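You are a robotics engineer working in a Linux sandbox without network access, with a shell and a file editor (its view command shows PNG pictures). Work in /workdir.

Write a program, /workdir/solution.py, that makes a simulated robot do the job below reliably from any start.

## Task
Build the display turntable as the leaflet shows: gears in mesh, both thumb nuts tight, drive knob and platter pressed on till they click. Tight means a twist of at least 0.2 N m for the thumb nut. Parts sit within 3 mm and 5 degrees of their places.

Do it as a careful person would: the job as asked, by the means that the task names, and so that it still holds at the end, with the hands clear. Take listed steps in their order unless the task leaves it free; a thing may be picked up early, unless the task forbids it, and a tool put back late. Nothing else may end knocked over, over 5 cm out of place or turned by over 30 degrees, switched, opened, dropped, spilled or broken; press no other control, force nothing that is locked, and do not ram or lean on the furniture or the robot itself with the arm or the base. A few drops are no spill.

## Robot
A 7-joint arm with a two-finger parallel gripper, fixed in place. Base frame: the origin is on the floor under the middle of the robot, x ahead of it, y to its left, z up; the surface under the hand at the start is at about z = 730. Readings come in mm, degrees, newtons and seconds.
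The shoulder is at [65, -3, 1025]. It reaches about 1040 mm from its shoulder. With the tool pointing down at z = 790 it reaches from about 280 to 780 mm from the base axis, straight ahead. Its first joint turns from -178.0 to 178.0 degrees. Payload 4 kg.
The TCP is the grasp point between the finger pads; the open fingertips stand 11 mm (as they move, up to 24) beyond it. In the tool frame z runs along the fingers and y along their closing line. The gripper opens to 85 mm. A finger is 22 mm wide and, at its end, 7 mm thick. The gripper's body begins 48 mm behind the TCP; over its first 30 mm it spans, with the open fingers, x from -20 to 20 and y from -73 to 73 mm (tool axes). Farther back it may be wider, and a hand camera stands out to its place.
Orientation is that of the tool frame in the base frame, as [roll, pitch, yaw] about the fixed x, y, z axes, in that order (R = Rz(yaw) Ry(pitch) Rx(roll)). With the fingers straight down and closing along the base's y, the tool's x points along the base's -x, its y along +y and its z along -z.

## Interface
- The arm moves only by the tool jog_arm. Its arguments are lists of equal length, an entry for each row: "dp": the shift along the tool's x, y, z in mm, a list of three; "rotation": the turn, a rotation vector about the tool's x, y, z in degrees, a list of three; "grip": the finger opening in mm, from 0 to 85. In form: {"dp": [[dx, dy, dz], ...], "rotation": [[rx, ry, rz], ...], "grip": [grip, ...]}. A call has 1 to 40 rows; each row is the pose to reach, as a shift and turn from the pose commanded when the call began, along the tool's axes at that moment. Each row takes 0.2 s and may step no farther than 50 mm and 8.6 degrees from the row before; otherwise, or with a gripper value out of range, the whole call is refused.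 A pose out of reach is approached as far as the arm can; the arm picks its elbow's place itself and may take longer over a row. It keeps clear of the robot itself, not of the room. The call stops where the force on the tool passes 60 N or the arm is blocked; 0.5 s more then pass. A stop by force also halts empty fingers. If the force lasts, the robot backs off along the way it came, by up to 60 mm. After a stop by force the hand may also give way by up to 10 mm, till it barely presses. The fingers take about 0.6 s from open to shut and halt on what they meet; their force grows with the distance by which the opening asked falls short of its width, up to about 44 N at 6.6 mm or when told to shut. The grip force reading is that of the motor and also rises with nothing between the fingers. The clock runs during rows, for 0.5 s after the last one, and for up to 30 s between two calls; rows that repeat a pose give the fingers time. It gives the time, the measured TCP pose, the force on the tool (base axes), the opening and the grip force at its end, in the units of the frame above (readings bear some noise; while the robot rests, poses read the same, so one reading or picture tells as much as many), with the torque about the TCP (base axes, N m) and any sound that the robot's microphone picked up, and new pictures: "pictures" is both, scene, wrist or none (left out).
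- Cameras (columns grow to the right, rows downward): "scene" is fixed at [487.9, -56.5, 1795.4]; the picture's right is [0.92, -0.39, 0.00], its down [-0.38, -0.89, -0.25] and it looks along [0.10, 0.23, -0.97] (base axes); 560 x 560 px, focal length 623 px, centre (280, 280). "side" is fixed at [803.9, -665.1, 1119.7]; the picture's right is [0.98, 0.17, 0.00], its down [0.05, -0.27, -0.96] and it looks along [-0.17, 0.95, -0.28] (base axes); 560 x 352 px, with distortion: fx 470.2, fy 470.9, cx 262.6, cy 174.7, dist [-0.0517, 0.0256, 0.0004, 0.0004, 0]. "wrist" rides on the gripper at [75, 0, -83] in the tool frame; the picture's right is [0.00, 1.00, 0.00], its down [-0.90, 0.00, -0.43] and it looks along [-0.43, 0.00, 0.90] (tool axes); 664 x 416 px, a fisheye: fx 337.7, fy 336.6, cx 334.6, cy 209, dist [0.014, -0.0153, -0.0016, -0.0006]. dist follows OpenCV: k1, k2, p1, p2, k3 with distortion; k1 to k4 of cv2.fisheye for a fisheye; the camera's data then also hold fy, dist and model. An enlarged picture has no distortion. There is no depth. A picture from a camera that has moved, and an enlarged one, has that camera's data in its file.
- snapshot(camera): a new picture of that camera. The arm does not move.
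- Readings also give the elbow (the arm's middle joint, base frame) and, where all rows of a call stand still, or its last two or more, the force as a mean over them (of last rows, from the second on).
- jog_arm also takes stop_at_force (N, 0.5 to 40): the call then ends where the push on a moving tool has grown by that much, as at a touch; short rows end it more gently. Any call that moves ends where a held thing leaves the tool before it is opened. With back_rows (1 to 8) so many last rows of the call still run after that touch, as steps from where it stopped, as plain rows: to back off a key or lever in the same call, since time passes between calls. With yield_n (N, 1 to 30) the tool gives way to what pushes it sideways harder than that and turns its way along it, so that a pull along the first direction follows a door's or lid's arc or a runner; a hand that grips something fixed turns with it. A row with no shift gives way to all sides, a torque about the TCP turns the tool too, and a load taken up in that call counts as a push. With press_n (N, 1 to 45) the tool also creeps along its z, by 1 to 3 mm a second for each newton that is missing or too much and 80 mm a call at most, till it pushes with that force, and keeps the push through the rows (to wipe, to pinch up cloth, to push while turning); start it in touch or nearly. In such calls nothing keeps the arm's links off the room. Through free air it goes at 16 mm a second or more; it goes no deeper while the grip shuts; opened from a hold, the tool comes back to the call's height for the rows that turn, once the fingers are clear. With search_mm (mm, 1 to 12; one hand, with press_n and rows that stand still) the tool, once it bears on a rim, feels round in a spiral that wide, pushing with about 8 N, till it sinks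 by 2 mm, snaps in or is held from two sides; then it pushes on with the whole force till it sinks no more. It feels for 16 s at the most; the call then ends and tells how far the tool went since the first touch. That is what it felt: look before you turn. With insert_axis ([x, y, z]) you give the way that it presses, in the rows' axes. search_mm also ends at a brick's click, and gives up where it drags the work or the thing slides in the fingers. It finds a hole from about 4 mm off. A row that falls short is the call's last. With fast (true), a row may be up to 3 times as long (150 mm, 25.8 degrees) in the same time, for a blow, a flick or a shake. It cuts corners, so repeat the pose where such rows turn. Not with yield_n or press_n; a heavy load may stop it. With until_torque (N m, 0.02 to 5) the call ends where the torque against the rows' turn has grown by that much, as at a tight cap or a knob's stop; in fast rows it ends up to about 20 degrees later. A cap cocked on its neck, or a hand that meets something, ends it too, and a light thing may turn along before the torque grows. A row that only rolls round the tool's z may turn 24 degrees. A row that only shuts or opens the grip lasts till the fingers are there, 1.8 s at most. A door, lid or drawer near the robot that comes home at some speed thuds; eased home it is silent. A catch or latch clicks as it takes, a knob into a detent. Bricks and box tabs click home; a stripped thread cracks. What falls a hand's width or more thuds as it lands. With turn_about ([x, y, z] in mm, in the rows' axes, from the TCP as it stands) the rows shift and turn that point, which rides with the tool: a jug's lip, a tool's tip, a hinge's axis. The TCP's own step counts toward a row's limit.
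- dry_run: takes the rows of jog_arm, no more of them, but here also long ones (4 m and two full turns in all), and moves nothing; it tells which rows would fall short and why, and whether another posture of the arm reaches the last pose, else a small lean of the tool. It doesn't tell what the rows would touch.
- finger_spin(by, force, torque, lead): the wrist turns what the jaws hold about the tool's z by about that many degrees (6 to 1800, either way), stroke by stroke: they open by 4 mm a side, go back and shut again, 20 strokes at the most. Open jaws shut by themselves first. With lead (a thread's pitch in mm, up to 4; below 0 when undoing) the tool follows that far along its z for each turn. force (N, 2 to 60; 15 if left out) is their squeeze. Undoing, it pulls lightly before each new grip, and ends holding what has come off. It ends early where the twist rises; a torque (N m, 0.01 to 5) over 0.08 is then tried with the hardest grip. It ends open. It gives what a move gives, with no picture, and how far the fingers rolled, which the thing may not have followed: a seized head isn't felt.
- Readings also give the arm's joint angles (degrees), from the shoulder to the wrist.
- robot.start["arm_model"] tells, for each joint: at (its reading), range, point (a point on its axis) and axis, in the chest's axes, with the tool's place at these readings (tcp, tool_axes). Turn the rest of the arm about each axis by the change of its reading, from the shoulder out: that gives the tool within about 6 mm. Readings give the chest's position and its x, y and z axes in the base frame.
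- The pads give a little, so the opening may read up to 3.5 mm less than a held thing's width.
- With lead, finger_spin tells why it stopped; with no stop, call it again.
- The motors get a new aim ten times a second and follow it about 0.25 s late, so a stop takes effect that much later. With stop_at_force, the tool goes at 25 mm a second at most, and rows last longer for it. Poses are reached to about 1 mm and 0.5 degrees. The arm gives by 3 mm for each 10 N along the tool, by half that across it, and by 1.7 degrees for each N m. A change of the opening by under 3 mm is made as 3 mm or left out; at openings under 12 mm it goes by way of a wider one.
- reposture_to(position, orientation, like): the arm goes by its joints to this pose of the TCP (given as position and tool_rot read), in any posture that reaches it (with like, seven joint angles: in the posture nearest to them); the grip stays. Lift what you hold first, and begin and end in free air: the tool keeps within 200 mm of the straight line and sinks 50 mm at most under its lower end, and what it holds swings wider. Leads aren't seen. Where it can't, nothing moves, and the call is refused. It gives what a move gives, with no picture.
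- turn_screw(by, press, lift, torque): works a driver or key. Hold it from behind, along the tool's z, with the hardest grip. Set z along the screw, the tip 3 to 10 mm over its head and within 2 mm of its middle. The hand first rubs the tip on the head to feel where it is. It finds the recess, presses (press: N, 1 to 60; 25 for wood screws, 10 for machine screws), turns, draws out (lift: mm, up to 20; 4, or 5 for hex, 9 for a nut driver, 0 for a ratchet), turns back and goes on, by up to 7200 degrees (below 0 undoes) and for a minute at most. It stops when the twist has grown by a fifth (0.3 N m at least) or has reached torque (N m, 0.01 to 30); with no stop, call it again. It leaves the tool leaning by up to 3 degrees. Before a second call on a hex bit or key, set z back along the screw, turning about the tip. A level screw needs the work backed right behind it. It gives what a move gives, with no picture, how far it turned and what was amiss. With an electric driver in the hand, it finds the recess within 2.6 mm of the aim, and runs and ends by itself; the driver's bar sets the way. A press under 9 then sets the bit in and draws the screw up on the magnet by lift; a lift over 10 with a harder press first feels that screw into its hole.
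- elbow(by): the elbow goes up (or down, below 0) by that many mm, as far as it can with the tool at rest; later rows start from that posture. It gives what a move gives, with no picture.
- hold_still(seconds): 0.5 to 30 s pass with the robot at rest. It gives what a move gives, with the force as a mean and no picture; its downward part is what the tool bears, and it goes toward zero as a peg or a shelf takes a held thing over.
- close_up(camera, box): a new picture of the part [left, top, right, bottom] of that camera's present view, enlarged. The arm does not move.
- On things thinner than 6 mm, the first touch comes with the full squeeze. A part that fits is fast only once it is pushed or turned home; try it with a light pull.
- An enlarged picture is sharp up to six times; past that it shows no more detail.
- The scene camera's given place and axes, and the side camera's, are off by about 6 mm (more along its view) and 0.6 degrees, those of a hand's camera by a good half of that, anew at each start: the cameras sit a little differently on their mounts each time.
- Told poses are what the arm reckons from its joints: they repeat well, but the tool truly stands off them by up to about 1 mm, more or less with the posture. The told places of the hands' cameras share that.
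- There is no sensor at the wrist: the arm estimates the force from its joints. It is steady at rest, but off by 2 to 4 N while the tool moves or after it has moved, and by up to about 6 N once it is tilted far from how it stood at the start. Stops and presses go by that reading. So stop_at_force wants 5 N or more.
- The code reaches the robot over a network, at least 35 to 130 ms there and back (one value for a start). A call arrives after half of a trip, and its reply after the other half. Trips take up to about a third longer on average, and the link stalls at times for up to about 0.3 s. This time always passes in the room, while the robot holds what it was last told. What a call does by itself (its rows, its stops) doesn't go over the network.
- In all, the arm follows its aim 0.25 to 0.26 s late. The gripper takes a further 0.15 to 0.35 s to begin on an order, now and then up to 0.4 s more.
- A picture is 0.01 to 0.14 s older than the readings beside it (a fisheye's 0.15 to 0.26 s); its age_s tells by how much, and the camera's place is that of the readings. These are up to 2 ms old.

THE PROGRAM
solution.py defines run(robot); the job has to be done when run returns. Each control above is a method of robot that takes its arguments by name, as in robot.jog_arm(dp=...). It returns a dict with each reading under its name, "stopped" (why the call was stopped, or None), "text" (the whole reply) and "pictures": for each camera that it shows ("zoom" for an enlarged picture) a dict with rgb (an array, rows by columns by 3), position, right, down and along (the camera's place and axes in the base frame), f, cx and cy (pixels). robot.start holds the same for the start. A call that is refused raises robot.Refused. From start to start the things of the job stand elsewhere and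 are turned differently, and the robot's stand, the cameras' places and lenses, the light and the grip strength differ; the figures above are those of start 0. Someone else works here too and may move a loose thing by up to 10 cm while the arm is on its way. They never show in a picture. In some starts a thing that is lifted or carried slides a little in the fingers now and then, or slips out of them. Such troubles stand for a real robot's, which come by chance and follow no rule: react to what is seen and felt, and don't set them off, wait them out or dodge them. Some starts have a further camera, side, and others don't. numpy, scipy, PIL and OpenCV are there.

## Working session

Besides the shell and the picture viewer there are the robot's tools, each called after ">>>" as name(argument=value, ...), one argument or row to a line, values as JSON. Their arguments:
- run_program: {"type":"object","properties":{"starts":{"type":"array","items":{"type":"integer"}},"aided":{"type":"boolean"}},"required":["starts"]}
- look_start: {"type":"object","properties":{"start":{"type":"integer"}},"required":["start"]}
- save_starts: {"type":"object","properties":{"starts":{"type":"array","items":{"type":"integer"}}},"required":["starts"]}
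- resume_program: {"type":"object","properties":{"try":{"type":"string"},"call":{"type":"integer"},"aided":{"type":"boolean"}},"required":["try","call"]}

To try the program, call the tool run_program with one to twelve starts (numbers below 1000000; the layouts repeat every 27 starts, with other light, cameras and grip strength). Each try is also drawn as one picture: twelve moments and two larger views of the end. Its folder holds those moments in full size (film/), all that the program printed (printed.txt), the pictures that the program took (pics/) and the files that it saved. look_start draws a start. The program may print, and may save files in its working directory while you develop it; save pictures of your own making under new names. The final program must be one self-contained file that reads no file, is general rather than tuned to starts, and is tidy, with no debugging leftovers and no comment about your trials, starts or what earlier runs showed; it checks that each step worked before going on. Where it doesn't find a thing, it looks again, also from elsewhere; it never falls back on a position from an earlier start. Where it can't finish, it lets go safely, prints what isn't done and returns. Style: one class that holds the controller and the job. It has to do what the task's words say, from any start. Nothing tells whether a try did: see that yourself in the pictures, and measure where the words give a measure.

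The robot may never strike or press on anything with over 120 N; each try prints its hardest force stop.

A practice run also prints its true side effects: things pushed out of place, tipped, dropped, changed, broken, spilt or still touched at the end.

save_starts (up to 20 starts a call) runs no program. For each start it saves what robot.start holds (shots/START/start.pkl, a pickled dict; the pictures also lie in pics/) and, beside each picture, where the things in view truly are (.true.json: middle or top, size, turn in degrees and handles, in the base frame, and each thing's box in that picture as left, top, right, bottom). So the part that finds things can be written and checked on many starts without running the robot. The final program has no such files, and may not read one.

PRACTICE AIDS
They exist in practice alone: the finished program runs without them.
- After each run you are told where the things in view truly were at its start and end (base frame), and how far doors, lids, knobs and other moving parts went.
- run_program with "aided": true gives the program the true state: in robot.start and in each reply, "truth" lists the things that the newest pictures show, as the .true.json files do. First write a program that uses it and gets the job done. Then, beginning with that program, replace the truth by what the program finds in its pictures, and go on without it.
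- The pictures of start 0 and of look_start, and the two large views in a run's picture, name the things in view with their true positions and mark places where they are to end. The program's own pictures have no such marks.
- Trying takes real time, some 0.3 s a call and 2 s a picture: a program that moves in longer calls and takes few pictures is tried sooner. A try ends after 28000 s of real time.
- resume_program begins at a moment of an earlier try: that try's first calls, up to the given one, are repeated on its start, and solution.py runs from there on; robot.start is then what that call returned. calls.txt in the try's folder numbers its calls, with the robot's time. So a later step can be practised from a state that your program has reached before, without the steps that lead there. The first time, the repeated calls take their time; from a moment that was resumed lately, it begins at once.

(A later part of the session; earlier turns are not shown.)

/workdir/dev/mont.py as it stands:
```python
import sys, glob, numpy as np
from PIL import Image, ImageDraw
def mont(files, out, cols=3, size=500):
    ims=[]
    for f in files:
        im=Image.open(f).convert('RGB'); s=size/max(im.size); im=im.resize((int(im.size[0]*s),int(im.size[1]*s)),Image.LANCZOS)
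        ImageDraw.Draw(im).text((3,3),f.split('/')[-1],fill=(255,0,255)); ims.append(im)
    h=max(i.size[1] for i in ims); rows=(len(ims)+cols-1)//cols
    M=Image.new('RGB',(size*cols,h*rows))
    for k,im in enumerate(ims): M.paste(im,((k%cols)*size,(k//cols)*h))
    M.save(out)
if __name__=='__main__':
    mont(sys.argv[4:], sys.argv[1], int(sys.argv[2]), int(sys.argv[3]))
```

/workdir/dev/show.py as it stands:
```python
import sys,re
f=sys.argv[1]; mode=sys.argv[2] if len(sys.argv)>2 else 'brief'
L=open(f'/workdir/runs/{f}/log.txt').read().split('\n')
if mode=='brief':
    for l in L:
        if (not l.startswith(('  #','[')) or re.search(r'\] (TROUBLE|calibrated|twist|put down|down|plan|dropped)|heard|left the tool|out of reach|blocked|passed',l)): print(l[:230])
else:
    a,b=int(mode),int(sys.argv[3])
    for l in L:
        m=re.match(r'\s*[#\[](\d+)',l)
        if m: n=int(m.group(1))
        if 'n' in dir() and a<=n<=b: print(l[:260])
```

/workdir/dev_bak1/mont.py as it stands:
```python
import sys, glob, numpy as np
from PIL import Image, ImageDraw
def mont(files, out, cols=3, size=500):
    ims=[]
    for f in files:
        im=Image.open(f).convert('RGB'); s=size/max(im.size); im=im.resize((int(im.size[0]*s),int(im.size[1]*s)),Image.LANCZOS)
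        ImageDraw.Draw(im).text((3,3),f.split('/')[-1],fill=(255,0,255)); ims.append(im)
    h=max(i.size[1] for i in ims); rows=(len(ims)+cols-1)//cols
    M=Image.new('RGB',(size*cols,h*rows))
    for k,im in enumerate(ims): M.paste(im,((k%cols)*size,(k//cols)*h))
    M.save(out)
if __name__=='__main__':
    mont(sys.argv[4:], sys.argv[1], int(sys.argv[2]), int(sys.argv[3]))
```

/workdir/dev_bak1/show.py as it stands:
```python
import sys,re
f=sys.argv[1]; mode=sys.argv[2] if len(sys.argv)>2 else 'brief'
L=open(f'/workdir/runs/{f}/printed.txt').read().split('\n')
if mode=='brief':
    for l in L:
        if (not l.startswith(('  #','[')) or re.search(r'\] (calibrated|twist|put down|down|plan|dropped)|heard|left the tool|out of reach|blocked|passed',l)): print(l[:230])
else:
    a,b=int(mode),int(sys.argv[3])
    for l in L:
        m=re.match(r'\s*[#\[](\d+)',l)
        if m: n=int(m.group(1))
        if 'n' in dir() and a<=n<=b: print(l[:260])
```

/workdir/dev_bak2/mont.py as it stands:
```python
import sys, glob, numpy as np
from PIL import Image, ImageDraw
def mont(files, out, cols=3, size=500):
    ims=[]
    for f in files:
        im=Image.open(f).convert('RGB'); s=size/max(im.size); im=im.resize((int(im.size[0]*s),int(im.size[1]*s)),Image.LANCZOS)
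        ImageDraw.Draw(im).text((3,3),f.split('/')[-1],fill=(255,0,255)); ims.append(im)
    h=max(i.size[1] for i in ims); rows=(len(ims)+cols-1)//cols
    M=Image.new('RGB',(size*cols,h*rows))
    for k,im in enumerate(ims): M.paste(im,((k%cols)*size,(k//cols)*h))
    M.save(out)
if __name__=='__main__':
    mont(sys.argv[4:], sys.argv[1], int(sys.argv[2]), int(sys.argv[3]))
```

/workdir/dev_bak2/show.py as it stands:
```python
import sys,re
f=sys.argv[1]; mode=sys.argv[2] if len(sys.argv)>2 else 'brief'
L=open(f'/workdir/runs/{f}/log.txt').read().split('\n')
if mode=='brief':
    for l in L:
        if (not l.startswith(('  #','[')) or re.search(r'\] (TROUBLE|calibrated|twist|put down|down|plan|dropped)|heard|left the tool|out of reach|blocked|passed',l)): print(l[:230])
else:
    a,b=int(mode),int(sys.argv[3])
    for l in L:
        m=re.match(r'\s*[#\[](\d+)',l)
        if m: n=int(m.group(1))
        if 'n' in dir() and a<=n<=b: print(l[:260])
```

>>> run_program(
  starts=[8,9,10,11,12,13],
)

```text
start 8: the program ran to its end; ended at 962 s after 361 calls; force stops 0; side effects: none; picture: runs/017_start8/film.png
truly, at the start (base frame, mm): turntable base middle [534.0, 401.0, 760.0], turned -43.0 degrees; red gear middle [434.0, 756.0, 754.0], turned 96.0 degrees; yellow gear middle [266.0, 390.0, 742.0], turned 48.0 degrees; white gear middle [366.0, 551.0, 754.0], turned 135.0 degrees; bridge bar middle [402.0, 367.0, 736.0], turned 121.0 degrees; spacer middle [278.0, 578.0, 743.0], turned -32.0 degrees; spacer middle [239.0, 463.0, 743.0], turned 63.0 degrees; model mount middle [737.0, 264.0, 765.0], turned 54.0 degrees; thumb nut middle [811.0, 389.0, 738.0], turned 177.0 degrees; thumb nut middle [533.0, 213.0, 738.0],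 turned 33.0 degrees; drive knob middle [648.0, 253.0, 742.0], turned 150.0 degrees; platter middle [709.0, 77.0, 743.0], turned 147.0 degrees; leaflet middle [618.0, 564.0, 865.0], turned -47.0 degrees
truly, at the end (base frame, mm): turntable base middle [534.0, 402.0, 760.0], turned -43.0 degrees; red gear middle [492.0, 440.0, 768.0], turned -160.0 degrees; yellow gear middle [518.0, 416.0, 756.0], turned 101.0 degrees; white gear middle [555.0, 382.0, 768.0], turned 123.0 degrees; bridge bar middle [534.0, 401.0, 771.0], turned -43.0 degrees; spacer middle [610.0, 331.0, 755.0], turned -56.0 degrees; spacer middle [459.0, 472.0, 755.0], turned -8.0 degrees; model mount middle [555.0, 382.0, 817.0], turned 79.0 degrees; thumb nut middle [609.0, 331.0, 782.0], turned 134.0 degrees; thumb nut middle [458.0, 472.0, 782.0], turned 30.0 degrees; drive knob middle [492.0, 440.0, 788.0], turned 145.0 degrees; platter middle [555.0, 382.0, 789.0], turned -170.0 degrees; leaflet middle [618.0, 564.0, 865.0], turned -47.0 degrees
the model mount has slipped out of the fingers; trying again
The turntable is built.

start 9: the program ran to its end; ended at 929 s after 334 calls; force stops 0; side effects: none; picture: runs/017_start9/film.png
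truly, at the start (base frame, mm): turntable base middle [616.0, 44.0, 760.0], turned -89.0 degrees; red gear middle [646.0, 374.0, 754.0], turned 159.0 degrees; yellow gear middle [640.0, 272.0, 742.0], turned 116.0 degrees; white gear middle [502.0, 261.0, 754.0], turned -60.0 degrees; bridge bar middle [500.0, 54.0, 736.0], turned 101.0 degrees; spacer middle [461.0, 339.0, 743.0], turned 21.0 degrees; spacer middle [572.0, 388.0, 743.0], turned -104.0 degrees; model mount middle [762.0, -290.0, 765.0], turned 66.0 degrees; thumb nut middle [706.0, -223.0, 738.0], turned 49.0 degrees; thumb nut middle [662.0, -298.0, 738.0], turned 56.0 degrees; drive knob middle [488.0, -235.0, 742.0], turned -153.0 degrees; platter middle [607.0, -181.0, 743.0], turned -103.0 degrees; leaflet middle [789.0, 45.0, 865.0], turned -90.0 degrees
truly, at the end (base frame, mm): turntable base middle [616.0, 45.0, 760.0], turned -89.0 degrees; red gear middle [616.0, 102.0, 768.0], turned 30.0 degrees; yellow gear middle [616.0, 66.0, 756.0], turned 148.0 degrees; white gear middle [616.0, 16.0, 768.0], turned -89.0 degrees; bridge bar middle [616.0, 44.0, 771.0], turned -90.0 degrees; spacer middle [615.0, 147.0, 755.0], turned -68.0 degrees; spacer middle [618.0, -58.0, 755.0], turned -140.0 degrees; model mount middle [616.0, 16.0, 817.0], turned 89.0 degrees; thumb nut middle [617.0, -58.0, 782.0], turned 13.0 degrees; thumb nut middle [615.0, 148.0, 782.0], turned 51.0 degrees; drive knob middle [616.0, 102.0, 788.0], turned -169.0 degrees; platter middle [616.0, 16.0, 789.0], turned -83.0 degrees; leaflet middle [789.0, 45.0, 865.0], turned -90.0 degrees
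The turntable is built.

start 10: the program ran to its end; ended at 939 s after 344 calls; force stops 0; side effects: none; picture: runs/017_start10/film.png
truly, at the start (base frame, mm): turntable base middle [540.0, 268.0, 760.0], turned 135.0 degrees; red gear middle [434.0, 621.0, 754.0], turned -60.0 degrees; yellow gear middle [391.0, 209.0, 742.0], turned -151.0 degrees; white gear middle [359.0, 390.0, 754.0], turned 73.0 degrees; bridge bar middle [492.0, 205.0, 736.0], turned -44.0 degrees; spacer middle [253.0, 313.0, 741.0], turned 171.0 degrees; spacer middle [375.0, 573.0, 743.0], turned -16.0 degrees; model mount middle [727.0, 17.0, 765.0], turned -40.0 degrees; thumb nut middle [642.0, -31.0, 738.0], turned 97.0 degrees; thumb nut middle [650.0, 89.0, 738.0], turned -81.0 degrees; drive knob middle [613.0, 34.0, 742.0], turned 72.0 degrees; platter middle [762.0, 129.0, 743.0], turned -48.0 degrees; leaflet middle [636.0, 420.0, 865.0], turned -46.0 degrees
truly, at the end (base frame, mm): turntable base middle [540.0, 268.0, 760.0], turned 135.0 degrees; red gear middle [580.0, 228.0, 768.0], turned 60.0 degrees; yellow gear middle [555.0, 253.0, 756.0], turned 137.0 degrees; white gear middle [520.0, 289.0, 768.0], turned 65.0 degrees; bridge bar middle [541.0, 268.0, 771.0], turned 135.0 degrees; spacer middle [613.0, 195.0, 755.0], turned 113.0 degrees; spacer middle [468.0, 341.0, 755.0], turned 22.0 degrees; model mount middle [520.0, 289.0, 817.0], turned 4.0 degrees; thumb nut middle [468.0, 341.0, 782.0], turned 131.0 degrees; thumb nut middle [613.0, 195.0, 782.0], turned -69.0 degrees; drive knob middle [580.0, 228.0, 788.0], turned 77.0 degrees; platter middle [520.0, 289.0, 789.0], turned -15.0 degrees; leaflet middle [636.0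, 420.0, 865.0], turned -46.0 degrees
the fingers have not closed on the thumb nut; trying again
The turntable is built.

start 11: the program ran to its end; ended at 42 s after 22 calls; force stops 0; side effects: none; picture: runs/017_start11/film.png
truly, at the start (base frame, mm): turntable base middle [502.0, 348.0, 760.0], turned -49.0 degrees; red gear middle [327.0, 634.0, 754.0], turned -40.0 degrees; yellow gear middle [187.0, 437.0, 742.0], turned -11.0 degrees; white gear middle [289.0, 461.0, 754.0], turned 158.0 degrees; bridge bar middle [458.0, 224.0, 736.0], turned -40.0 degrees; spacer middle [359.0, 428.0, 743.0], turned -55.0 degrees; spacer middle [257.0, 556.0, 743.0], turned 109.0 degrees; model mount middle [816.0, 317.0, 765.0], turned 51.0 degrees; thumb nut middle [551.0, 96.0, 738.0], turned 79.0 degrees; thumb nut middle [617.0, 187.0, 738.0], turned -99.0 degrees; drive knob middle [881.0, 263.0, 742.0], turned -114.0 degrees; platter middle [737.0, 102.0, 743.0], turned 117.0 degrees; leaflet middle [599.0, 505.0, 865.0], turned -42.0 degrees
truly, at the end (base frame, mm): turntable base middle [502.0, 348.0, 760.0], turned -49.0 degrees; red gear middle [327.0, 634.0, 754.0], turned -40.0 degrees; yellow gear middle [187.0, 437.0, 742.0], turned -11.0 degrees; white gear middle [289.0, 461.0, 754.0], turned 158.0 degrees; bridge bar middle [458.0, 224.0, 736.0], turned -40.0 degrees; spacer middle [359.0, 428.0, 743.0], turned -55.0 degrees; spacer middle [257.0, 556.0, 743.0], turned 109.0 degrees; model mount middle [816.0, 317.0, 765.0], turned 51.0 degrees; thumb nut middle [551.0, 96.0, 738.0], turned 79.0 degrees; thumb nut middle [617.0, 187.0, 738.0], turned -99.0 degrees; drive knob middle [881.0, 263.0, 742.0], turned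 -114.0 degrees; platter middle [737.0, 102.0, 743.0], turned 117.0 degrees; leaflet middle [599.0, 505.0, 865.0], turned -42.0 degrees
Stopped: the wrist camera has had too few views of the base.
Not done: white gear, yellow gear, red gear, spacer, spacer, bridge bar, thumb nut, thumb nut, drive knob, platter, model mount

start 12: the program ran to its end; ended at 856 s after 311 calls; force stops 0; side effects: none; picture: runs/017_start12/film.png
truly, at the start (base frame, mm): turntable base middle [565.0, 283.0, 760.0], turned -35.0 degrees; red gear middle [288.0, 368.0, 754.0], turned -134.0 degrees; yellow gear middle [340.0, 440.0, 742.0], turned 150.0 degrees; white gear middle [461.0, 570.0, 754.0], turned 92.0 degrees; bridge bar middle [468.0, 215.0, 736.0], turned -46.0 degrees; spacer middle [413.0, 195.0, 743.0], turned 129.0 degrees; spacer middle [348.0, 356.0, 743.0], turned 2.0 degrees; model mount middle [690.0, 27.0, 765.0], turned -9.0 degrees; thumb nut middle [667.0, -52.0, 738.0], turned 59.0 degrees; thumb nut middle [470.0, 99.0, 738.0], turned 30.0 degrees; drive knob middle [598.0, 85.0, 742.0], turned 102.0 degrees; platter middle [744.0, 125.0, 743.0], turned -39.0 degrees; leaflet middle [710.0, 407.0, 865.0], turned -45.0 degrees; yellow lead middle [191.0, 552.0, 732.0]; yellow plug middle [292.0, 625.0, 736.0], turned -45.0 degrees
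truly, at the end (base frame, mm): turntable base middle [565.0, 284.0, 760.0], turned -35.0 degrees; red gear middle [518.0, 316.0, 768.0], turned -49.0 degrees; yellow gear middle [547.0, 296.0, 756.0], turned 145.0 degrees; white gear middle [589.0, 267.0, 768.0], turned 93.0 degrees; bridge bar middle [565.0, 283.0, 771.0], turned -35.0 degrees; spacer middle [480.0, 343.0, 755.0], turned 112.0 degrees; spacer middle [650.0, 225.0, 755.0], turned 6.0 degrees; model mount middle [588.0, 267.0, 817.0], turned 44.0 degrees; thumb nut middle [650.0, 225.0, 782.0], turned 95.0 degrees; thumb nut middle [480.0, 342.0, 782.0], turned 53.0 degrees; drive knob middle [518.0, 316.0, 788.0], turned 104.0 degrees; platter middle [589.0, 267.0, 789.0], turned 6.0 degrees; leaflet middle [710.0, 407.0, 865.0], turned -45.0 degrees
The turntable is built.

start 13: the program ran to its end; ended at 916 s after 340 calls; force stops 0; side effects: none; picture: runs/017_start13/film.png
truly, at the start (base frame, mm): turntable base middle [471.0, 437.0, 760.0], turned -50.0 degrees; red gear middle [346.0, 624.0, 754.0], turned 75.0 degrees; yellow gear middle [343.0, 332.0, 742.0], turned -137.0 degrees; white gear middle [257.0, 543.0, 754.0], turned 151.0 degrees; bridge bar middle [417.0, 352.0, 736.0], turned -40.0 degrees; spacer middle [316.0, 673.0, 743.0], turned 100.0 degrees; spacer middle [395.0, 585.0, 743.0], turned -139.0 degrees; model mount middle [604.0, 129.0, 765.0], turned 160.0 degrees; thumb nut middle [577.0, 295.0, 738.0], turned 83.0 degrees; thumb nut middle [528.0, 245.0, 738.0], turned 106.0 degrees; drive knob middle [631.0, 327.0, 742.0], turned -76.0 degrees; platter middle [713.0, 206.0, 743.0], turned 122.0 degrees
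truly, at the end (base frame, mm): turntable base middle [471.0, 437.0, 760.0], turned -50.0 degrees; red gear middle [434.0, 480.0, 768.0], turned -38.0 degrees; yellow gear middle [457.0, 453.0, 756.0], turned 155.0 degrees; white gear middle [489.0, 415.0, 768.0], turned 121.0 degrees; bridge bar middle [471.0, 437.0, 771.0], turned -50.0 degrees; spacer middle [537.0, 358.0, 755.0], turned 64.0 degrees; spacer middle [405.0, 516.0, 755.0], turned 109.0 degrees; model mount middle [490.0, 415.0, 817.0], turned -173.0 degrees; thumb nut middle [537.0, 358.0, 782.0], turned 112.0 degrees; thumb nut middle [405.0, 516.0, 782.0], turned 93.0 degrees; drive knob middle [434.0, 480.0, 788.0], turned -80.0 degrees; platter middle [489.0, 415.0, 789.0], turned 145.0 degrees; leaflet middle [640.0, 544.0, 865.0], turned -45.0 degrees
the fingers have not closed on the drive knob; trying again
The turntable is built.
```

```bash
cd /workdir && python3 dev/show.py 017_start11 0 30 | cut -c1-220; ls runs/017_start11/pics
```

```text
[1] bench (527.23 375.37 732.00 | yaw -44.73 tip 0.00 -0.00) <(530.15 424.93 732.00 | yaw -41.20 tip 0.00 0.00) sup 0.84 n 67>
[3] find base scene <(693.48 418.71 731.99 | yaw -77.30 tip 0.00 0.00) sup 0.56 n 63>
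[4] find base scene <(666.22 392.59 731.10 | yaw 165.45 tip 0.00 0.00) sup 0.69 n 66>
  #5 jog_arm dp=20 grip=85.00 -> [639.0, 357.5, 897.4] F[0.0, -1.4, -0.3] Tz0.03 w85.3 q[32, 50, 2, 56, -2, 63, 45] t7.2 
[6] calibration view 0 0 <(673.92 394.87 749.49 | yaw 164.22 tip -0.01 0.06) sup 0.52 n 58>
  #7 jog_arm dp=7 grip=85.00 -> [673.4, 306.2, 877.8] F[0.7, 0.5, 0.8] Tz0.18 w85.3 q[10, 60, -12, 47, -17, 72, 64] t9.8 
[8] calibration view 0 25 <(691.22 428.59 750.00 | yaw 166.65 tip 0.00 0.00) sup 0.00 n 6>
  #9 jog_arm dp=10 grip=85.00 -> [665.8, 295.6, 870.1] F[1.7, 0.0, 0.8] Tz0.15 w85.3 q[2, 54, -23, 67, -16, 51, 105] t13.1 
[10] calibration view 60 25 <(642.05 415.75 751.32 | yaw 166.72 tip -0.02 -0.03) sup 0.42 n 84>
  #11 jog_arm dp=17 grip=85.00 -> [622.8, 348.5, 891.9] F[1.0, -1.7, 0.2] Tz0.02 w85.3 q[23, 39, -14, 90, 19, 23, 129] t17.8 
[12] calibration view 100 0 <(688.39 387.58 749.34 | yaw 166.61 tip 0.08 -0.07) sup 0.38 n 57>
  #13 jog_arm dp=21 grip=85.00 -> [566.9, 383.0, 867.6] F[0.5, -2.3, -1.6] Tz0.1 w85.3 q[81, 52, 50, 93, -10, 25, 32] t23.2 
[14] calibration view 0 -25 <(643.40 427.34 746.79 | yaw 165.41 tip 0.01 0.00) sup 0.61 n 45>
  #15 elbow by=300 -> [567.0, 383.0, 867.6] F[-0.1, -2.0, -2.3] Tz-0.04 w85.3 q[62, 44, 16, 92, 45, 32, -13] t26.7 ['out of reach, approached as far as the arm can: row 1']
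  #16 jog_arm dp=13 grip=85.00 -> [541.2, 384.4, 839.1] F[0.6, -1.4, -0.3] Tz0.04 w85.3 q[86, 54, 49, 106, 27, 5, -74] t29.9 
[17] calibration view -60 -25 <(673.95 389.28 746.18 | yaw 166.70 tip 0.00 0.06) sup 0.53 n 77>
  #18 elbow by=300 -> [541.1, 384.8, 838.9] F[0.1, -1.1, -0.8] Tz-0.09 w85.3 q[70, 47, 22, 105, 84, 23, -122] t33.5 ['out of reach, approached as far as the arm can: row 1']
  #19 jog_arm dp=13 grip=85.00 -> [584.2, 361.7, 877.5] F[0.0, -0.4, -0.1] Tz-0.14 w85.3 q[23, 39, -20, 95, 40, 22, -94] t36.7 
[20] calibration view -100 0 <(672.96 396.10 752.16 | yaw 166.45 tip 0.02 0.01) sup 0.65 n 78>
  #21 jog_arm dp=1 grip=85.00 -> [584.1, 361.8, 877.5] F[0.0, -0.4, 0.0] Tz-0.13 w85.3 q[23, 39, -20, 95, 40, 22, -94] t38.1 
  #22 jog_arm dp=17 grip=85.00 -> [406.8, 254.7, 931.0] F[2.1, -0.9, -0.7] Tz0.04 w85.3 q[0, 34, -56, 99, 31, 64, -26] t42.1 

000_scene.json
000_scene.png
000_side.json
000_side.png
000_wrist.json
000_wrist.png
001_scene.json
001_scene.png
002_scene.json
002_scene.png
003_zoom.json
003_zoom.png
004_zoom.json
004_zoom.png
007_zoom.json
007_zoom.png
009_zoom.json
009_zoom.png
012_zoom.json
012_zoom.png
014_zoom.json
014_zoom.png
017_zoom.json
017_zoom.png
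021_zoom.json
021_zoom.png
025_zoom.json
025_zoom.png
```

```bash
cd /workdir && for s in 8 9 10 12 13; do echo == $s; python3 dev/show.py 017_start$s | grep -v "plan\|down\|twist" | cut -c1-200; grep "calibration view" runs/017_start$s/log.txt | awk '{printf "%s ", $(NF-2)}'; echo; done
```

```text
== 8
  #16 elbow by=300 -> [474.0, 451.6, 881.7] F[0.4, -0.5, -2.4] Tz-0.01 w85.2 q[62, 55, 9, 54, 17, 79, -74] t29.8 ['out of reach, approached as far as the arm can: row 1']
[18] calibrated (-1.63 1.06 -2.27 | yaw -0.37 tip 0.03 -0.23) [0.23, 0.03, -0.37] (533.45 401.27 732.12 | yaw -42.66 tip 0.00 0.00) 0.18
  #86 elbow by=300 -> [516.9, 415.4, 834.5] F[-1.5, 1.0, 0.5] Tz0.02 w26.8 q[37, 54, -10, 62, 8, 66, 78] t151.5 ['out of reach, approached as far as the arm can: row 1']
  #287 jog_arm dp=4 grip=0.00 -> [492.5, 440.7, 803.7] F[-4.6, -3.4, 18.4] Tz0.03 w35.6 q[46, 55, 1, 65, -1, 60, -42] t853.1 ['heard: snap']
  #316 jog_arm dp=4 grip=0.00 -> [555.6, 382.2, 808.0] F[-3.2, -0.1, 22.1] Tz0.02 w23.6 q[33, 56, -10, 63, 9, 62, 5] t897.2 ['heard: snap']
  #332 jog_arm dp=19 grip=0.00 stop_at_force=9 -> [662.4, 193.5, 777.8] F[-1.7, 0.2, 0.5] Tz0.06 w21.2 q[16, 54, -4, 73, 4, 45, -2] t921.8 ['stopped in row 9: the held thing left the tool; the command
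[332] TROUBLE the model mount has slipped out of the fingers

0.97 0.98 0.95 0.96 0.95 0.97 0.96 
== 9
  #4 elbow by=300 -> [511.0, -185.2, 1021.5] F[1.2, 0.0, 0.0] Tz0.08 w85.0 q[-5, 27, 28, 79, -12, 78, -147] t3.5 ['out of reach, approached as far as the arm can: row 1']
  #11 elbow by=300 -> [611.0, -38.9, 880.9] F[0.1, -0.5, -0.4] Tz0.09 w85.0 q[-23, 48, -13, 71, -15, 71, 81] t20.6 ['out of reach, approached as far as the arm can: row 1']
  #18 elbow by=300 -> [601.3, 124.6, 880.5] F[1.1, -0.5, -1.2] Tz-0.16 w85.0 q[32, 48, 13, 70, 15, 71, -88] t34.5 ['out of reach, approached as far as the arm can: row 1']
[20] calibrated (-2.11 -0.05 3.06 | yaw 0.23 tip 0.02 -0.01) [0.01, 0.02, 0.23] (615.86 44.97 732.65 | yaw -89.49 tip 0.00 0.00) 0.23
  #171 elbow by=300 -> [616.1, 43.5, 833.7] F[0.8, -2.2, -0.5] Tz-0.04 w41.0 q[-2, 46, -12, 80, 11, 55, 78] t315.2 ['out of reach, approached as far as the arm can: row 1']
  #240 elbow by=300 -> [617.1, -58.1, 834.2] F[-1.2, -2.2, -1.0] Tz-0.03 w36.7 q[6, 46, 22, 79, -19, 58, -130] t782.6 ['out of reach, approached as far as the arm can: row 1']
  #262 jog_arm dp=4 grip=0.00 -> [615.9, 101.7, 805.3] F[-4.4, -1.0, 18.7] Tz0.01 w35.1 q[7, 49, -6, 78, 6, 54, -59] t821.4 ['heard: snap']
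  #291 jog_arm dp=4 grip=0.00 -> [617.0, 15.9, 807.9] F[-2.8, -1.9, 24.2] Tz-0.17 w23.8 q[-8, 48, -17, 81, 16, 52, -13] t863.7 ['heard: snap']

0.97 0.98 0.94 0.95 0.91 0.94 0.96 
== 10
  #4 elbow by=300 -> [416.1, 195.9, 1016.7] F[-0.5, -1.7, -0.3] Tz-0.03 w85.2 q[10, 17, -25, 94, 7, 71, 144] t3.5 ['out of reach, approached as far as the arm can: row 1']
  #17 elbow by=300 -> [487.0, 325.5, 882.1] F[-2.4, -0.9, 0.3] Tz0.27 w85.2 q[61, 46, 20, 76, 11, 68, -66] t31.0 ['out of reach, approached as far as the arm can: row 1']
[19] calibrated (0.77 -2.01 -3.01 | yaw -0.42 tip -0.06 -0.13) [0.13, -0.06, -0.42] (540.11 267.94 732.33 | yaw 134.90 tip 0.00 0.00) 0.20
[192] TROUBLE the fingers have not closed on the thumb nut
  #287 jog_arm dp=4 grip=0.00 -> [581.3, 227.5, 804.3] F[-7.3, -6.2, 21.3] Tz-0.19 w35.1 q[24, 49, 1, 78, -1, 53, -23] t854.8 ['heard: snap']
  #315 jog_arm dp=4 grip=0.00 -> [520.9, 289.1, 808.6] F[-3.7, -1.3, 23.5] Tz-0.07 w23.7 q[26, 46, -10, 85, 9, 49, 6] t896.1 ['heard: snap']

0.97 0.87 0.95 0.98 0.95 0.96 0.96 
== 12
  #17 elbow by=300 -> [511.4, 342.4, 884.2] F[-0.2, 0.0, 0.1] Tz0.03 w85.3 q[61, 50, 23, 68, 7, 71, -52] t29.3 ['out of reach, approached as far as the arm can: row 1']
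[19] calibrated (-0.98 -1.36 7.79 | yaw -0.50 tip 0.22 -0.29) [0.29, 0.22, -0.5] (564.62 283.08 732.39 | yaw -34.57 tip 0.00 0.00) 0.15
  #254 jog_arm dp=4 grip=0.00 -> [518.2, 316.6, 804.5] F[-2.8, -2.4, 17.0] Tz0.0 w35.9 q[34, 48, -2, 81, 2, 51, -26] t774.8 ['heard: snap']
  #282 jog_arm dp=4 grip=0.00 -> [588.7, 266.6, 811.0] F[-3.8, -2.3, 25.2] Tz0.09 w23.9 q[20, 52, -13, 72, 12, 57, 21] t814.9 ['heard: snap']

0.95 0.95 0.99 0.96 0.98 0.98 0.99 
== 13
  #4 elbow by=300 -> [407.0, 111.8, 1068.0] F[-0.5, 0.1, 0.3] Tz0.01 w85.3 q[-19, 12, -45, 93, 8, 79, 153] t3.6 ['out of reach, approached as far as the arm can: row 1']
[18] calibrated (-1.17 2.24 -3.62 | yaw -0.10 tip 0.04 0.15) [-0.15, 0.04, -0.1] (470.51 436.59 732.41 | yaw -49.87 tip 0.00 0.00) 0.15
[255] TROUBLE the fingers have not closed on the drive knob
  #282 jog_arm dp=4 grip=0.00 -> [434.8, 480.5, 804.6] F[-2.2, -3.6, 14.9] Tz0.02 w35.7 q[53, 54, 3, 67, -2, 59, -55] t829.5 ['heard: snap']
  #311 jog_arm dp=4 grip=0.00 -> [490.0, 415.2, 809.6] F[-1.0, -2.9, 22.5] Tz0.12 w23.5 q[40, 52, -8, 72, 8, 56, -9] t874.2 ['heard: snap']

0.97 0.99 0.94 0.96 0.92 0.95 0.93 
```

```bash
cd /workdir && python3 dev/mont.py /tmp/m.png 2 560 runs/017_start11/pics/001_scene.png runs/017_start11/pics/002_scene.png runs/017_start11/pics/003_zoom.png runs/017_start11/pics/004_zoom.png
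```

```text
(no output)
```

View /tmp/m.png

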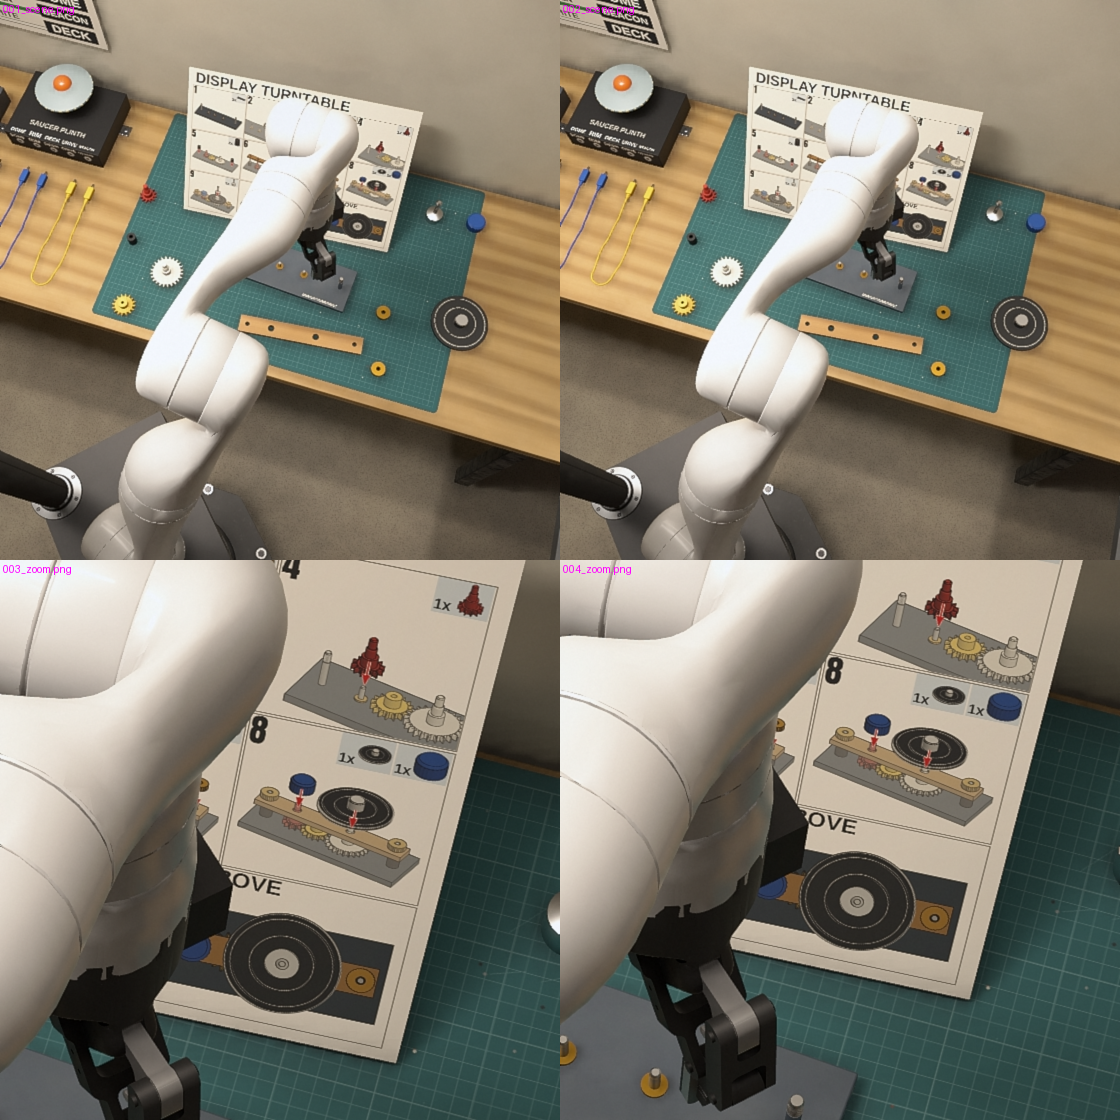

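```bash
cd /workdir && grep -h "find base" runs/017_*/log.txt runs/015_*/printed.txt runs/016_*/log.txt runs/013_*/printed.txt | cut -c1-140
```

```text
[3] find base scene <(533.78 262.48 727.84 | yaw 134.66 tip 0.00 0.00) sup 0.96 n 385>
[3] find base scene <(693.48 418.71 731.99 | yaw -77.30 tip 0.00 0.00) sup 0.56 n 63>
[4] find base scene <(666.22 392.59 731.10 | yaw 165.45 tip 0.00 0.00) sup 0.69 n 66>
[3] find base scene <(738.53 293.76 732.93 | yaw -46.90 tip 0.00 0.00) sup 0.41 n 51>
[4] find base scene <(567.67 277.18 728.12 | yaw -34.43 tip 0.00 0.00) sup 0.95 n 383>
[3] find base scene <(474.59 444.96 732.29 | yaw -49.82 tip 0.00 0.00) sup 0.98 n 386>
[3] find base scene <(518.01 396.87 740.63 | yaw -42.98 tip 0.00 0.00) sup 0.91 n 397>
[3] find base scene <(602.17 55.73 727.85 | yaw -89.60 tip 0.00 0.00) sup 0.88 n 397>
[3] find base scene <(533.78 262.48 727.85 | yaw 134.66 tip 0.00 0.00) sup 0.96 n 385>
[3] find base scene <(518.01 396.87 740.64 | yaw -42.98 tip 0.00 0.00) sup 0.91 n 397>
[3] find base scene <(602.17 55.74 727.88 | yaw -89.60 tip 0.00 0.00) sup 0.88 n 397>
```

>>> run_program(
  starts=[14,15,16,17,18,19],
)

```text
start 14: the program ran to its end; ended at 921 s after 356 calls; force stops 0; side effects: none; picture: runs/018_start14/film.png
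truly, at the start (base frame, mm): turntable base middle [520.0, 315.0, 760.0], turned -55.0 degrees; red gear middle [304.0, 334.0, 754.0], turned 136.0 degrees; yellow gear middle [349.0, 252.0, 742.0], turned -84.0 degrees; white gear middle [315.0, 426.0, 754.0], turned 58.0 degrees; bridge bar middle [456.0, 237.0, 736.0], turned -45.0 degrees; spacer middle [385.0, 510.0, 743.0], turned 112.0 degrees; spacer middle [207.0, 463.0, 743.0], turned -164.0 degrees; model mount middle [629.0, -3.0, 765.0], turned -91.0 degrees; thumb nut middle [636.0, 151.0, 738.0], turned -37.0 degrees; thumb nut middle [463.0, 154.0, 738.0], turned -58.0 degrees; drive knob middle [844.0, 228.0, 742.0], turned 101.0 degrees; platter middle [767.0, 128.0, 743.0], turned -111.0 degrees; leaflet middle [654.0, 441.0, 865.0], turned -44.0 degrees
truly, at the end (base frame, mm): turntable base middle [520.0, 316.0, 760.0], turned -55.0 degrees; red gear middle [487.0, 362.0, 768.0], turned 37.0 degrees; yellow gear middle [508.0, 333.0, 756.0], turned 0.0 degrees; white gear middle [537.0, 292.0, 768.0], turned 36.0 degrees; bridge bar middle [520.0, 315.0, 771.0], turned -55.0 degrees; spacer middle [580.0, 232.0, 755.0], turned 93.0 degrees; spacer middle [461.0, 400.0, 755.0], turned 112.0 degrees; model mount middle [537.0, 292.0, 817.0], turned -56.0 degrees; thumb nut middle [580.0, 231.0, 782.0], turned -45.0 degrees; thumb nut middle [461.0, 400.0, 782.0], turned -59.0 degrees; drive knob middle [487.0, 362.0, 788.0], turned 29.0 degrees; platter middle [537.0, 292.0, 789.0], turned -85.0 degrees; leaflet middle [654.0, 441.0, 865.0], turned -44.0 degrees
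the fingers have not closed on the thumb nut; trying again
The turntable is built.

start 15: the program ran to its end; ended at 897 s after 330 calls; force stops 0; side effects: none; picture: runs/018_start15/film.png
truly, at the start (base frame, mm): turntable base middle [543.0, 359.0, 760.0], turned -50.0 degrees; red gear middle [207.0, 482.0, 753.0], turned -134.0 degrees; yellow gear middle [337.0, 513.0, 742.0], turned 82.0 degrees; white gear middle [327.0, 361.0, 754.0], turned -82.0 degrees; bridge bar middle [491.0, 272.0, 736.0], turned -45.0 degrees; spacer middle [390.0, 305.0, 743.0], turned 17.0 degrees; spacer middle [381.0, 554.0, 743.0], turned 32.0 degrees; model mount middle [735.0, 174.0, 765.0], turned 30.0 degrees; thumb nut middle [682.0, 101.0, 738.0], turned -74.0 degrees; thumb nut middle [766.0, 100.0, 738.0], turned -154.0 degrees; drive knob middle [587.0, 124.0, 742.0], turned 116.0 degrees; platter middle [884.0, 180.0, 743.0], turned 135.0 degrees; yellow lead middle [191.0, 623.0, 732.0]; blue lead middle [117.0, 697.0, 732.0]; yellow plug middle [292.0, 695.0, 736.0], turned -45.0 degrees; yellow plug middle [264.0, 724.0, 736.0], turned -45.0 degrees
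truly, at the end (base frame, mm): turntable base middle [543.0, 359.0, 760.0], turned -50.0 degrees; red gear middle [506.0, 403.0, 768.0], turned -83.0 degrees; yellow gear middle [529.0, 376.0, 756.0], turned 120.0 degrees; white gear middle [561.0, 337.0, 768.0], turned -96.0 degrees; bridge bar middle [543.0, 359.0, 771.0], turned -50.0 degrees; spacer middle [477.0, 438.0, 755.0], turned -28.0 degrees; spacer middle [609.0, 280.0, 755.0], turned 15.0 degrees; model mount middle [561.0, 337.0, 817.0], turned 56.0 degrees; thumb nut middle [477.0, 438.0, 782.0], turned -70.0 degrees; thumb nut middle [609.0, 280.0, 782.0], turned -145.0 degrees; drive knob middle [506.0, 403.0, 788.0], turned 98.0 degrees; platter middle [561.0, 337.0, 789.0], turned 163.0 degrees; leaflet middle [712.0, 467.0, 865.0], turned -44.0 degrees
The turntable is built.

start 16: the program ran to its end; ended at 1002 s after 394 calls; force stops 0; side effects: none; picture: runs/018_start16/film.png
truly, at the start (base frame, mm): turntable base middle [604.0, 336.0, 760.0], turned -39.0 degrees; red gear middle [272.0, 453.0, 754.0], turned -47.0 degrees; yellow gear middle [329.0, 590.0, 742.0], turned -39.0 degrees; white gear middle [367.0, 468.0, 754.0], turned 156.0 degrees; bridge bar middle [505.0, 258.0, 736.0], turned -58.0 degrees; spacer middle [518.0, 636.0, 743.0], turned 22.0 degrees; spacer middle [311.0, 376.0, 743.0], turned 138.0 degrees; model mount middle [904.0, 279.0, 765.0], turned -177.0 degrees; thumb nut middle [610.0, 97.0, 738.0], turned 100.0 degrees; thumb nut middle [682.0, 181.0, 738.0], turned -52.0 degrees; drive knob middle [634.0, 154.0, 742.0], turned -111.0 degrees; platter middle [816.0, 123.0, 743.0], turned 80.0 degrees
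truly, at the end (base frame, mm): turntable base middle [604.0, 336.0, 760.0], turned -39.0 degrees; red gear middle [560.0, 372.0, 768.0], turned -136.0 degrees; yellow gear middle [588.0, 350.0, 756.0], turned 1.0 degrees; white gear middle [627.0, 318.0, 768.0], turned 151.0 degrees; bridge bar middle [604.0, 336.0, 771.0], turned -39.0 degrees; spacer middle [684.0, 271.0, 755.0], turned 76.0 degrees; spacer middle [525.0, 401.0, 755.0], turned 74.0 degrees; model mount middle [627.0, 317.0, 817.0], turned -174.0 degrees; thumb nut middle [525.0, 401.0, 782.0], turned 109.0 degrees; thumb nut middle [684.0, 271.0, 782.0], turned -73.0 degrees; drive knob middle [560.0, 372.0, 788.0], turned -120.0 degrees; platter middle [627.0, 318.0, 789.0], turned 122.0 degrees; leaflet middle [713.0, 478.0, 865.0], turned -44.0 degrees
the spacer has slipped out of the fingers; trying again
the fingers have not closed on the spacer; trying again
the bridge bar has slipped out of the fingers; trying again
the thumb nut has slipped out of the fingers; trying again
The turntable is built.

start 17: the program ran to its end; ended at 26 s after 26 calls; force stops 0; side effects: none; picture: runs/018_start17/film.png
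truly, at the start (base frame, mm): turntable base middle [643.0, 283.0, 760.0], turned -45.0 degrees; red gear middle [457.0, 344.0, 754.0], turned 158.0 degrees; yellow gear middle [433.0, 567.0, 741.0], turned -96.0 degrees; white gear middle [346.0, 377.0, 754.0], turned 156.0 degrees; bridge bar middle [562.0, 196.0, 736.0], turned -47.0 degrees; spacer middle [473.0, 404.0, 743.0], turned 177.0 degrees; spacer middle [515.0, 434.0, 743.0], turned 89.0 degrees; model mount middle [708.0, 98.0, 765.0], turned 23.0 degrees; thumb nut middle [546.0, 139.0, 738.0], turned 113.0 degrees; thumb nut middle [729.0, -15.0, 738.0], turned 92.0 degrees; drive knob middle [799.0, -49.0, 742.0], turned -48.0 degrees; platter middle [831.0, 65.0, 743.0], turned -150.0 degrees; yellow lead middle [262.0, 552.0, 732.0]; yellow plug middle [363.0, 625.0, 736.0], turned -45.0 degrees; yellow plug middle [335.0, 653.0, 736.0], turned -45.0 degrees; leaflet middle [762.0, 421.0, 865.0], turned -47.0 degrees
truly, at the end (base frame, mm): turntable base middle [643.0, 283.0, 760.0], turned -45.0 degrees; red gear middle [457.0, 344.0, 754.0], turned 158.0 degrees; yellow gear middle [433.0, 567.0, 741.0], turned -96.0 degrees; white gear middle [346.0, 377.0, 754.0], turned 156.0 degrees; bridge bar middle [562.0, 196.0, 736.0], turned -47.0 degrees; spacer middle [473.0, 404.0, 743.0], turned 177.0 degrees; spacer middle [515.0, 434.0, 743.0], turned 89.0 degrees; model mount middle [708.0, 98.0, 765.0], turned 23.0 degrees; thumb nut middle [546.0, 139.0, 738.0], turned 113.0 degrees; thumb nut middle [729.0, -15.0, 738.0], turned 92.0 degrees; drive knob middle [799.0, -49.0, 742.0], turned -48.0 degrees; platter middle [831.0, 65.0, 743.0], turned -150.0 degrees; leaflet middle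 [762.0, 421.0, 865.0], turned -47.0 degrees
Stopped: the mat, the leaflet and the base are not to be seen.
Not done: white gear, yellow gear, red gear, spacer, spacer, bridge bar, thumb nut, thumb nut, drive knob, platter, model mount

start 18: the program ran to its end; ended at 1005 s after 362 calls; force stops 0; side effects: none; picture: runs/018_start18/film.png
truly, at the start (base frame, mm): turntable base middle [587.0, 412.0, 760.0], turned -45.0 degrees; red gear middle [393.0, 432.0, 754.0], turned 133.0 degrees; yellow gear middle [415.0, 504.0, 742.0], turned 38.0 degrees; white gear middle [401.0, 624.0, 754.0], turned 3.0 degrees; bridge bar middle [537.0, 300.0, 736.0], turned 116.0 degrees; spacer middle [552.0, 703.0, 743.0], turned -110.0 degrees; spacer middle [389.0, 362.0, 743.0], turned 64.0 degrees; model mount middle [1004.0, 295.0, 765.0], turned -100.0 degrees; thumb nut middle [606.0, 136.0, 738.0], turned -101.0 degrees; thumb nut middle [674.0, 105.0, 738.0], turned -52.0 degrees; drive knob middle [723.0, 57.0, 742.0], turned -76.0 degrees; platter middle [757.0, 189.0, 743.0], turned -28.0 degrees; yellow lead middle [227.0, 658.0, 732.0]; blue lead middle [152.0, 732.0, 732.0]; yellow plug middle [328.0, 731.0, 736.0], turned -45.0 degrees
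truly, at the end (base frame, mm): turntable base middle [587.0, 412.0, 760.0], turned -45.0 degrees; red gear middle [547.0, 453.0, 768.0], turned 53.0 degrees; yellow gear middle [572.0, 428.0, 756.0], turned 73.0 degrees; white gear middle [607.0, 391.0, 768.0], turned -13.0 degrees; bridge bar middle [586.0, 413.0, 771.0], turned -46.0 degrees; spacer middle [658.0, 339.0, 755.0], turned -115.0 degrees; spacer middle [515.0, 486.0, 755.0], turned 19.0 degrees; model mount middle [1004.0, 295.0, 765.0], turned -100.0 degrees; thumb nut middle [514.0, 486.0, 782.0], turned -96.0 degrees; thumb nut middle [659.0, 339.0, 782.0], turned -47.0 degrees; drive knob middle [547.0, 453.0, 788.0], turned -81.0 degrees; platter middle [607.0, 391.0, 789.0], turned 3.0 degrees; leaflet middle [776.0, 484.0, 865.0], turned -46.0 degrees
there is no free grasp on the model mount; trying again
there is no free grasp on the model mount; trying again
there is no free grasp on the model mount; trying again
there is no free grasp on the model mount; trying again
there is no free grasp on the model mount; trying again
there is no free grasp on the model mount; trying again
there is no free grasp on the model mount; trying again
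Stopped: giving up on the model mount.
Not done: model mount

start 19: the program ran to its end; ended at 611 s after 255 calls; force stops 0; side effects: none; picture: runs/018_start19/film.png
truly, at the start (base frame, mm): turntable base middle [557.0, 427.0, 760.0], turned -35.0 degrees; red gear middle [254.0, 545.0, 754.0], turned 170.0 degrees; yellow gear middle [434.0, 612.0, 742.0], turned -130.0 degrees; white gear middle [345.0, 592.0, 754.0], turned 39.0 degrees; bridge bar middle [478.0, 336.0, 736.0], turned -49.0 degrees; spacer middle [471.0, 252.0, 743.0], turned -153.0 degrees; spacer middle [404.0, 536.0, 743.0], turned 82.0 degrees; model mount middle [889.0, 331.0, 765.0], turned 3.0 degrees; thumb nut middle [604.0, 168.0, 738.0], turned -98.0 degrees; thumb nut middle [830.0, 315.0, 738.0], turned 40.0 degrees; drive knob middle [668.0, 143.0, 742.0], turned 11.0 degrees; platter middle [723.0, 242.0, 743.0], turned -31.0 degrees
truly, at the end (base frame, mm): turntable base middle [536.0, 408.0, 760.0], turned -19.0 degrees; red gear middle [482.0, 427.0, 768.0], turned -126.0 degrees; yellow gear middle [516.0, 415.0, 756.0], turned 161.0 degrees; white gear middle [563.0, 399.0, 768.0], turned 46.0 degrees; bridge bar middle [536.0, 408.0, 771.0], turned -19.0 degrees; spacer middle [439.0, 443.0, 755.0], turned -159.0 degrees; spacer middle [633.0, 374.0, 755.0], turned 94.0 degrees; model mount middle [889.0, 331.0, 765.0], turned 3.0 degrees; thumb nut middle [439.0, 443.0, 783.0], turned -9.0 degrees; thumb nut middle [830.0, 315.0, 738.0], turned 40.0 degrees; drive knob middle [668.0, 143.0, 742.0], turned 11.0 degrees; platter middle [723.0, 242.0, 743.0], turned -31.0 degrees; leaflet middle [709.0, 540.0, 865.0], turned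 -45.0 degrees
the thumb nut does not sit in its place; trying again
the thumb nut has slipped out of the fingers; trying again
there is no free grasp on the thumb nut; trying again
there is no free grasp on the thumb nut; trying again
there is no free grasp on the thumb nut; trying again
there is no free grasp on the thumb nut; trying again
there is no free grasp on the thumb nut; trying again
Stopped: giving up on the thumb nut.
Not done: thumb nut, thumb nut, drive knob, platter, model mount
```

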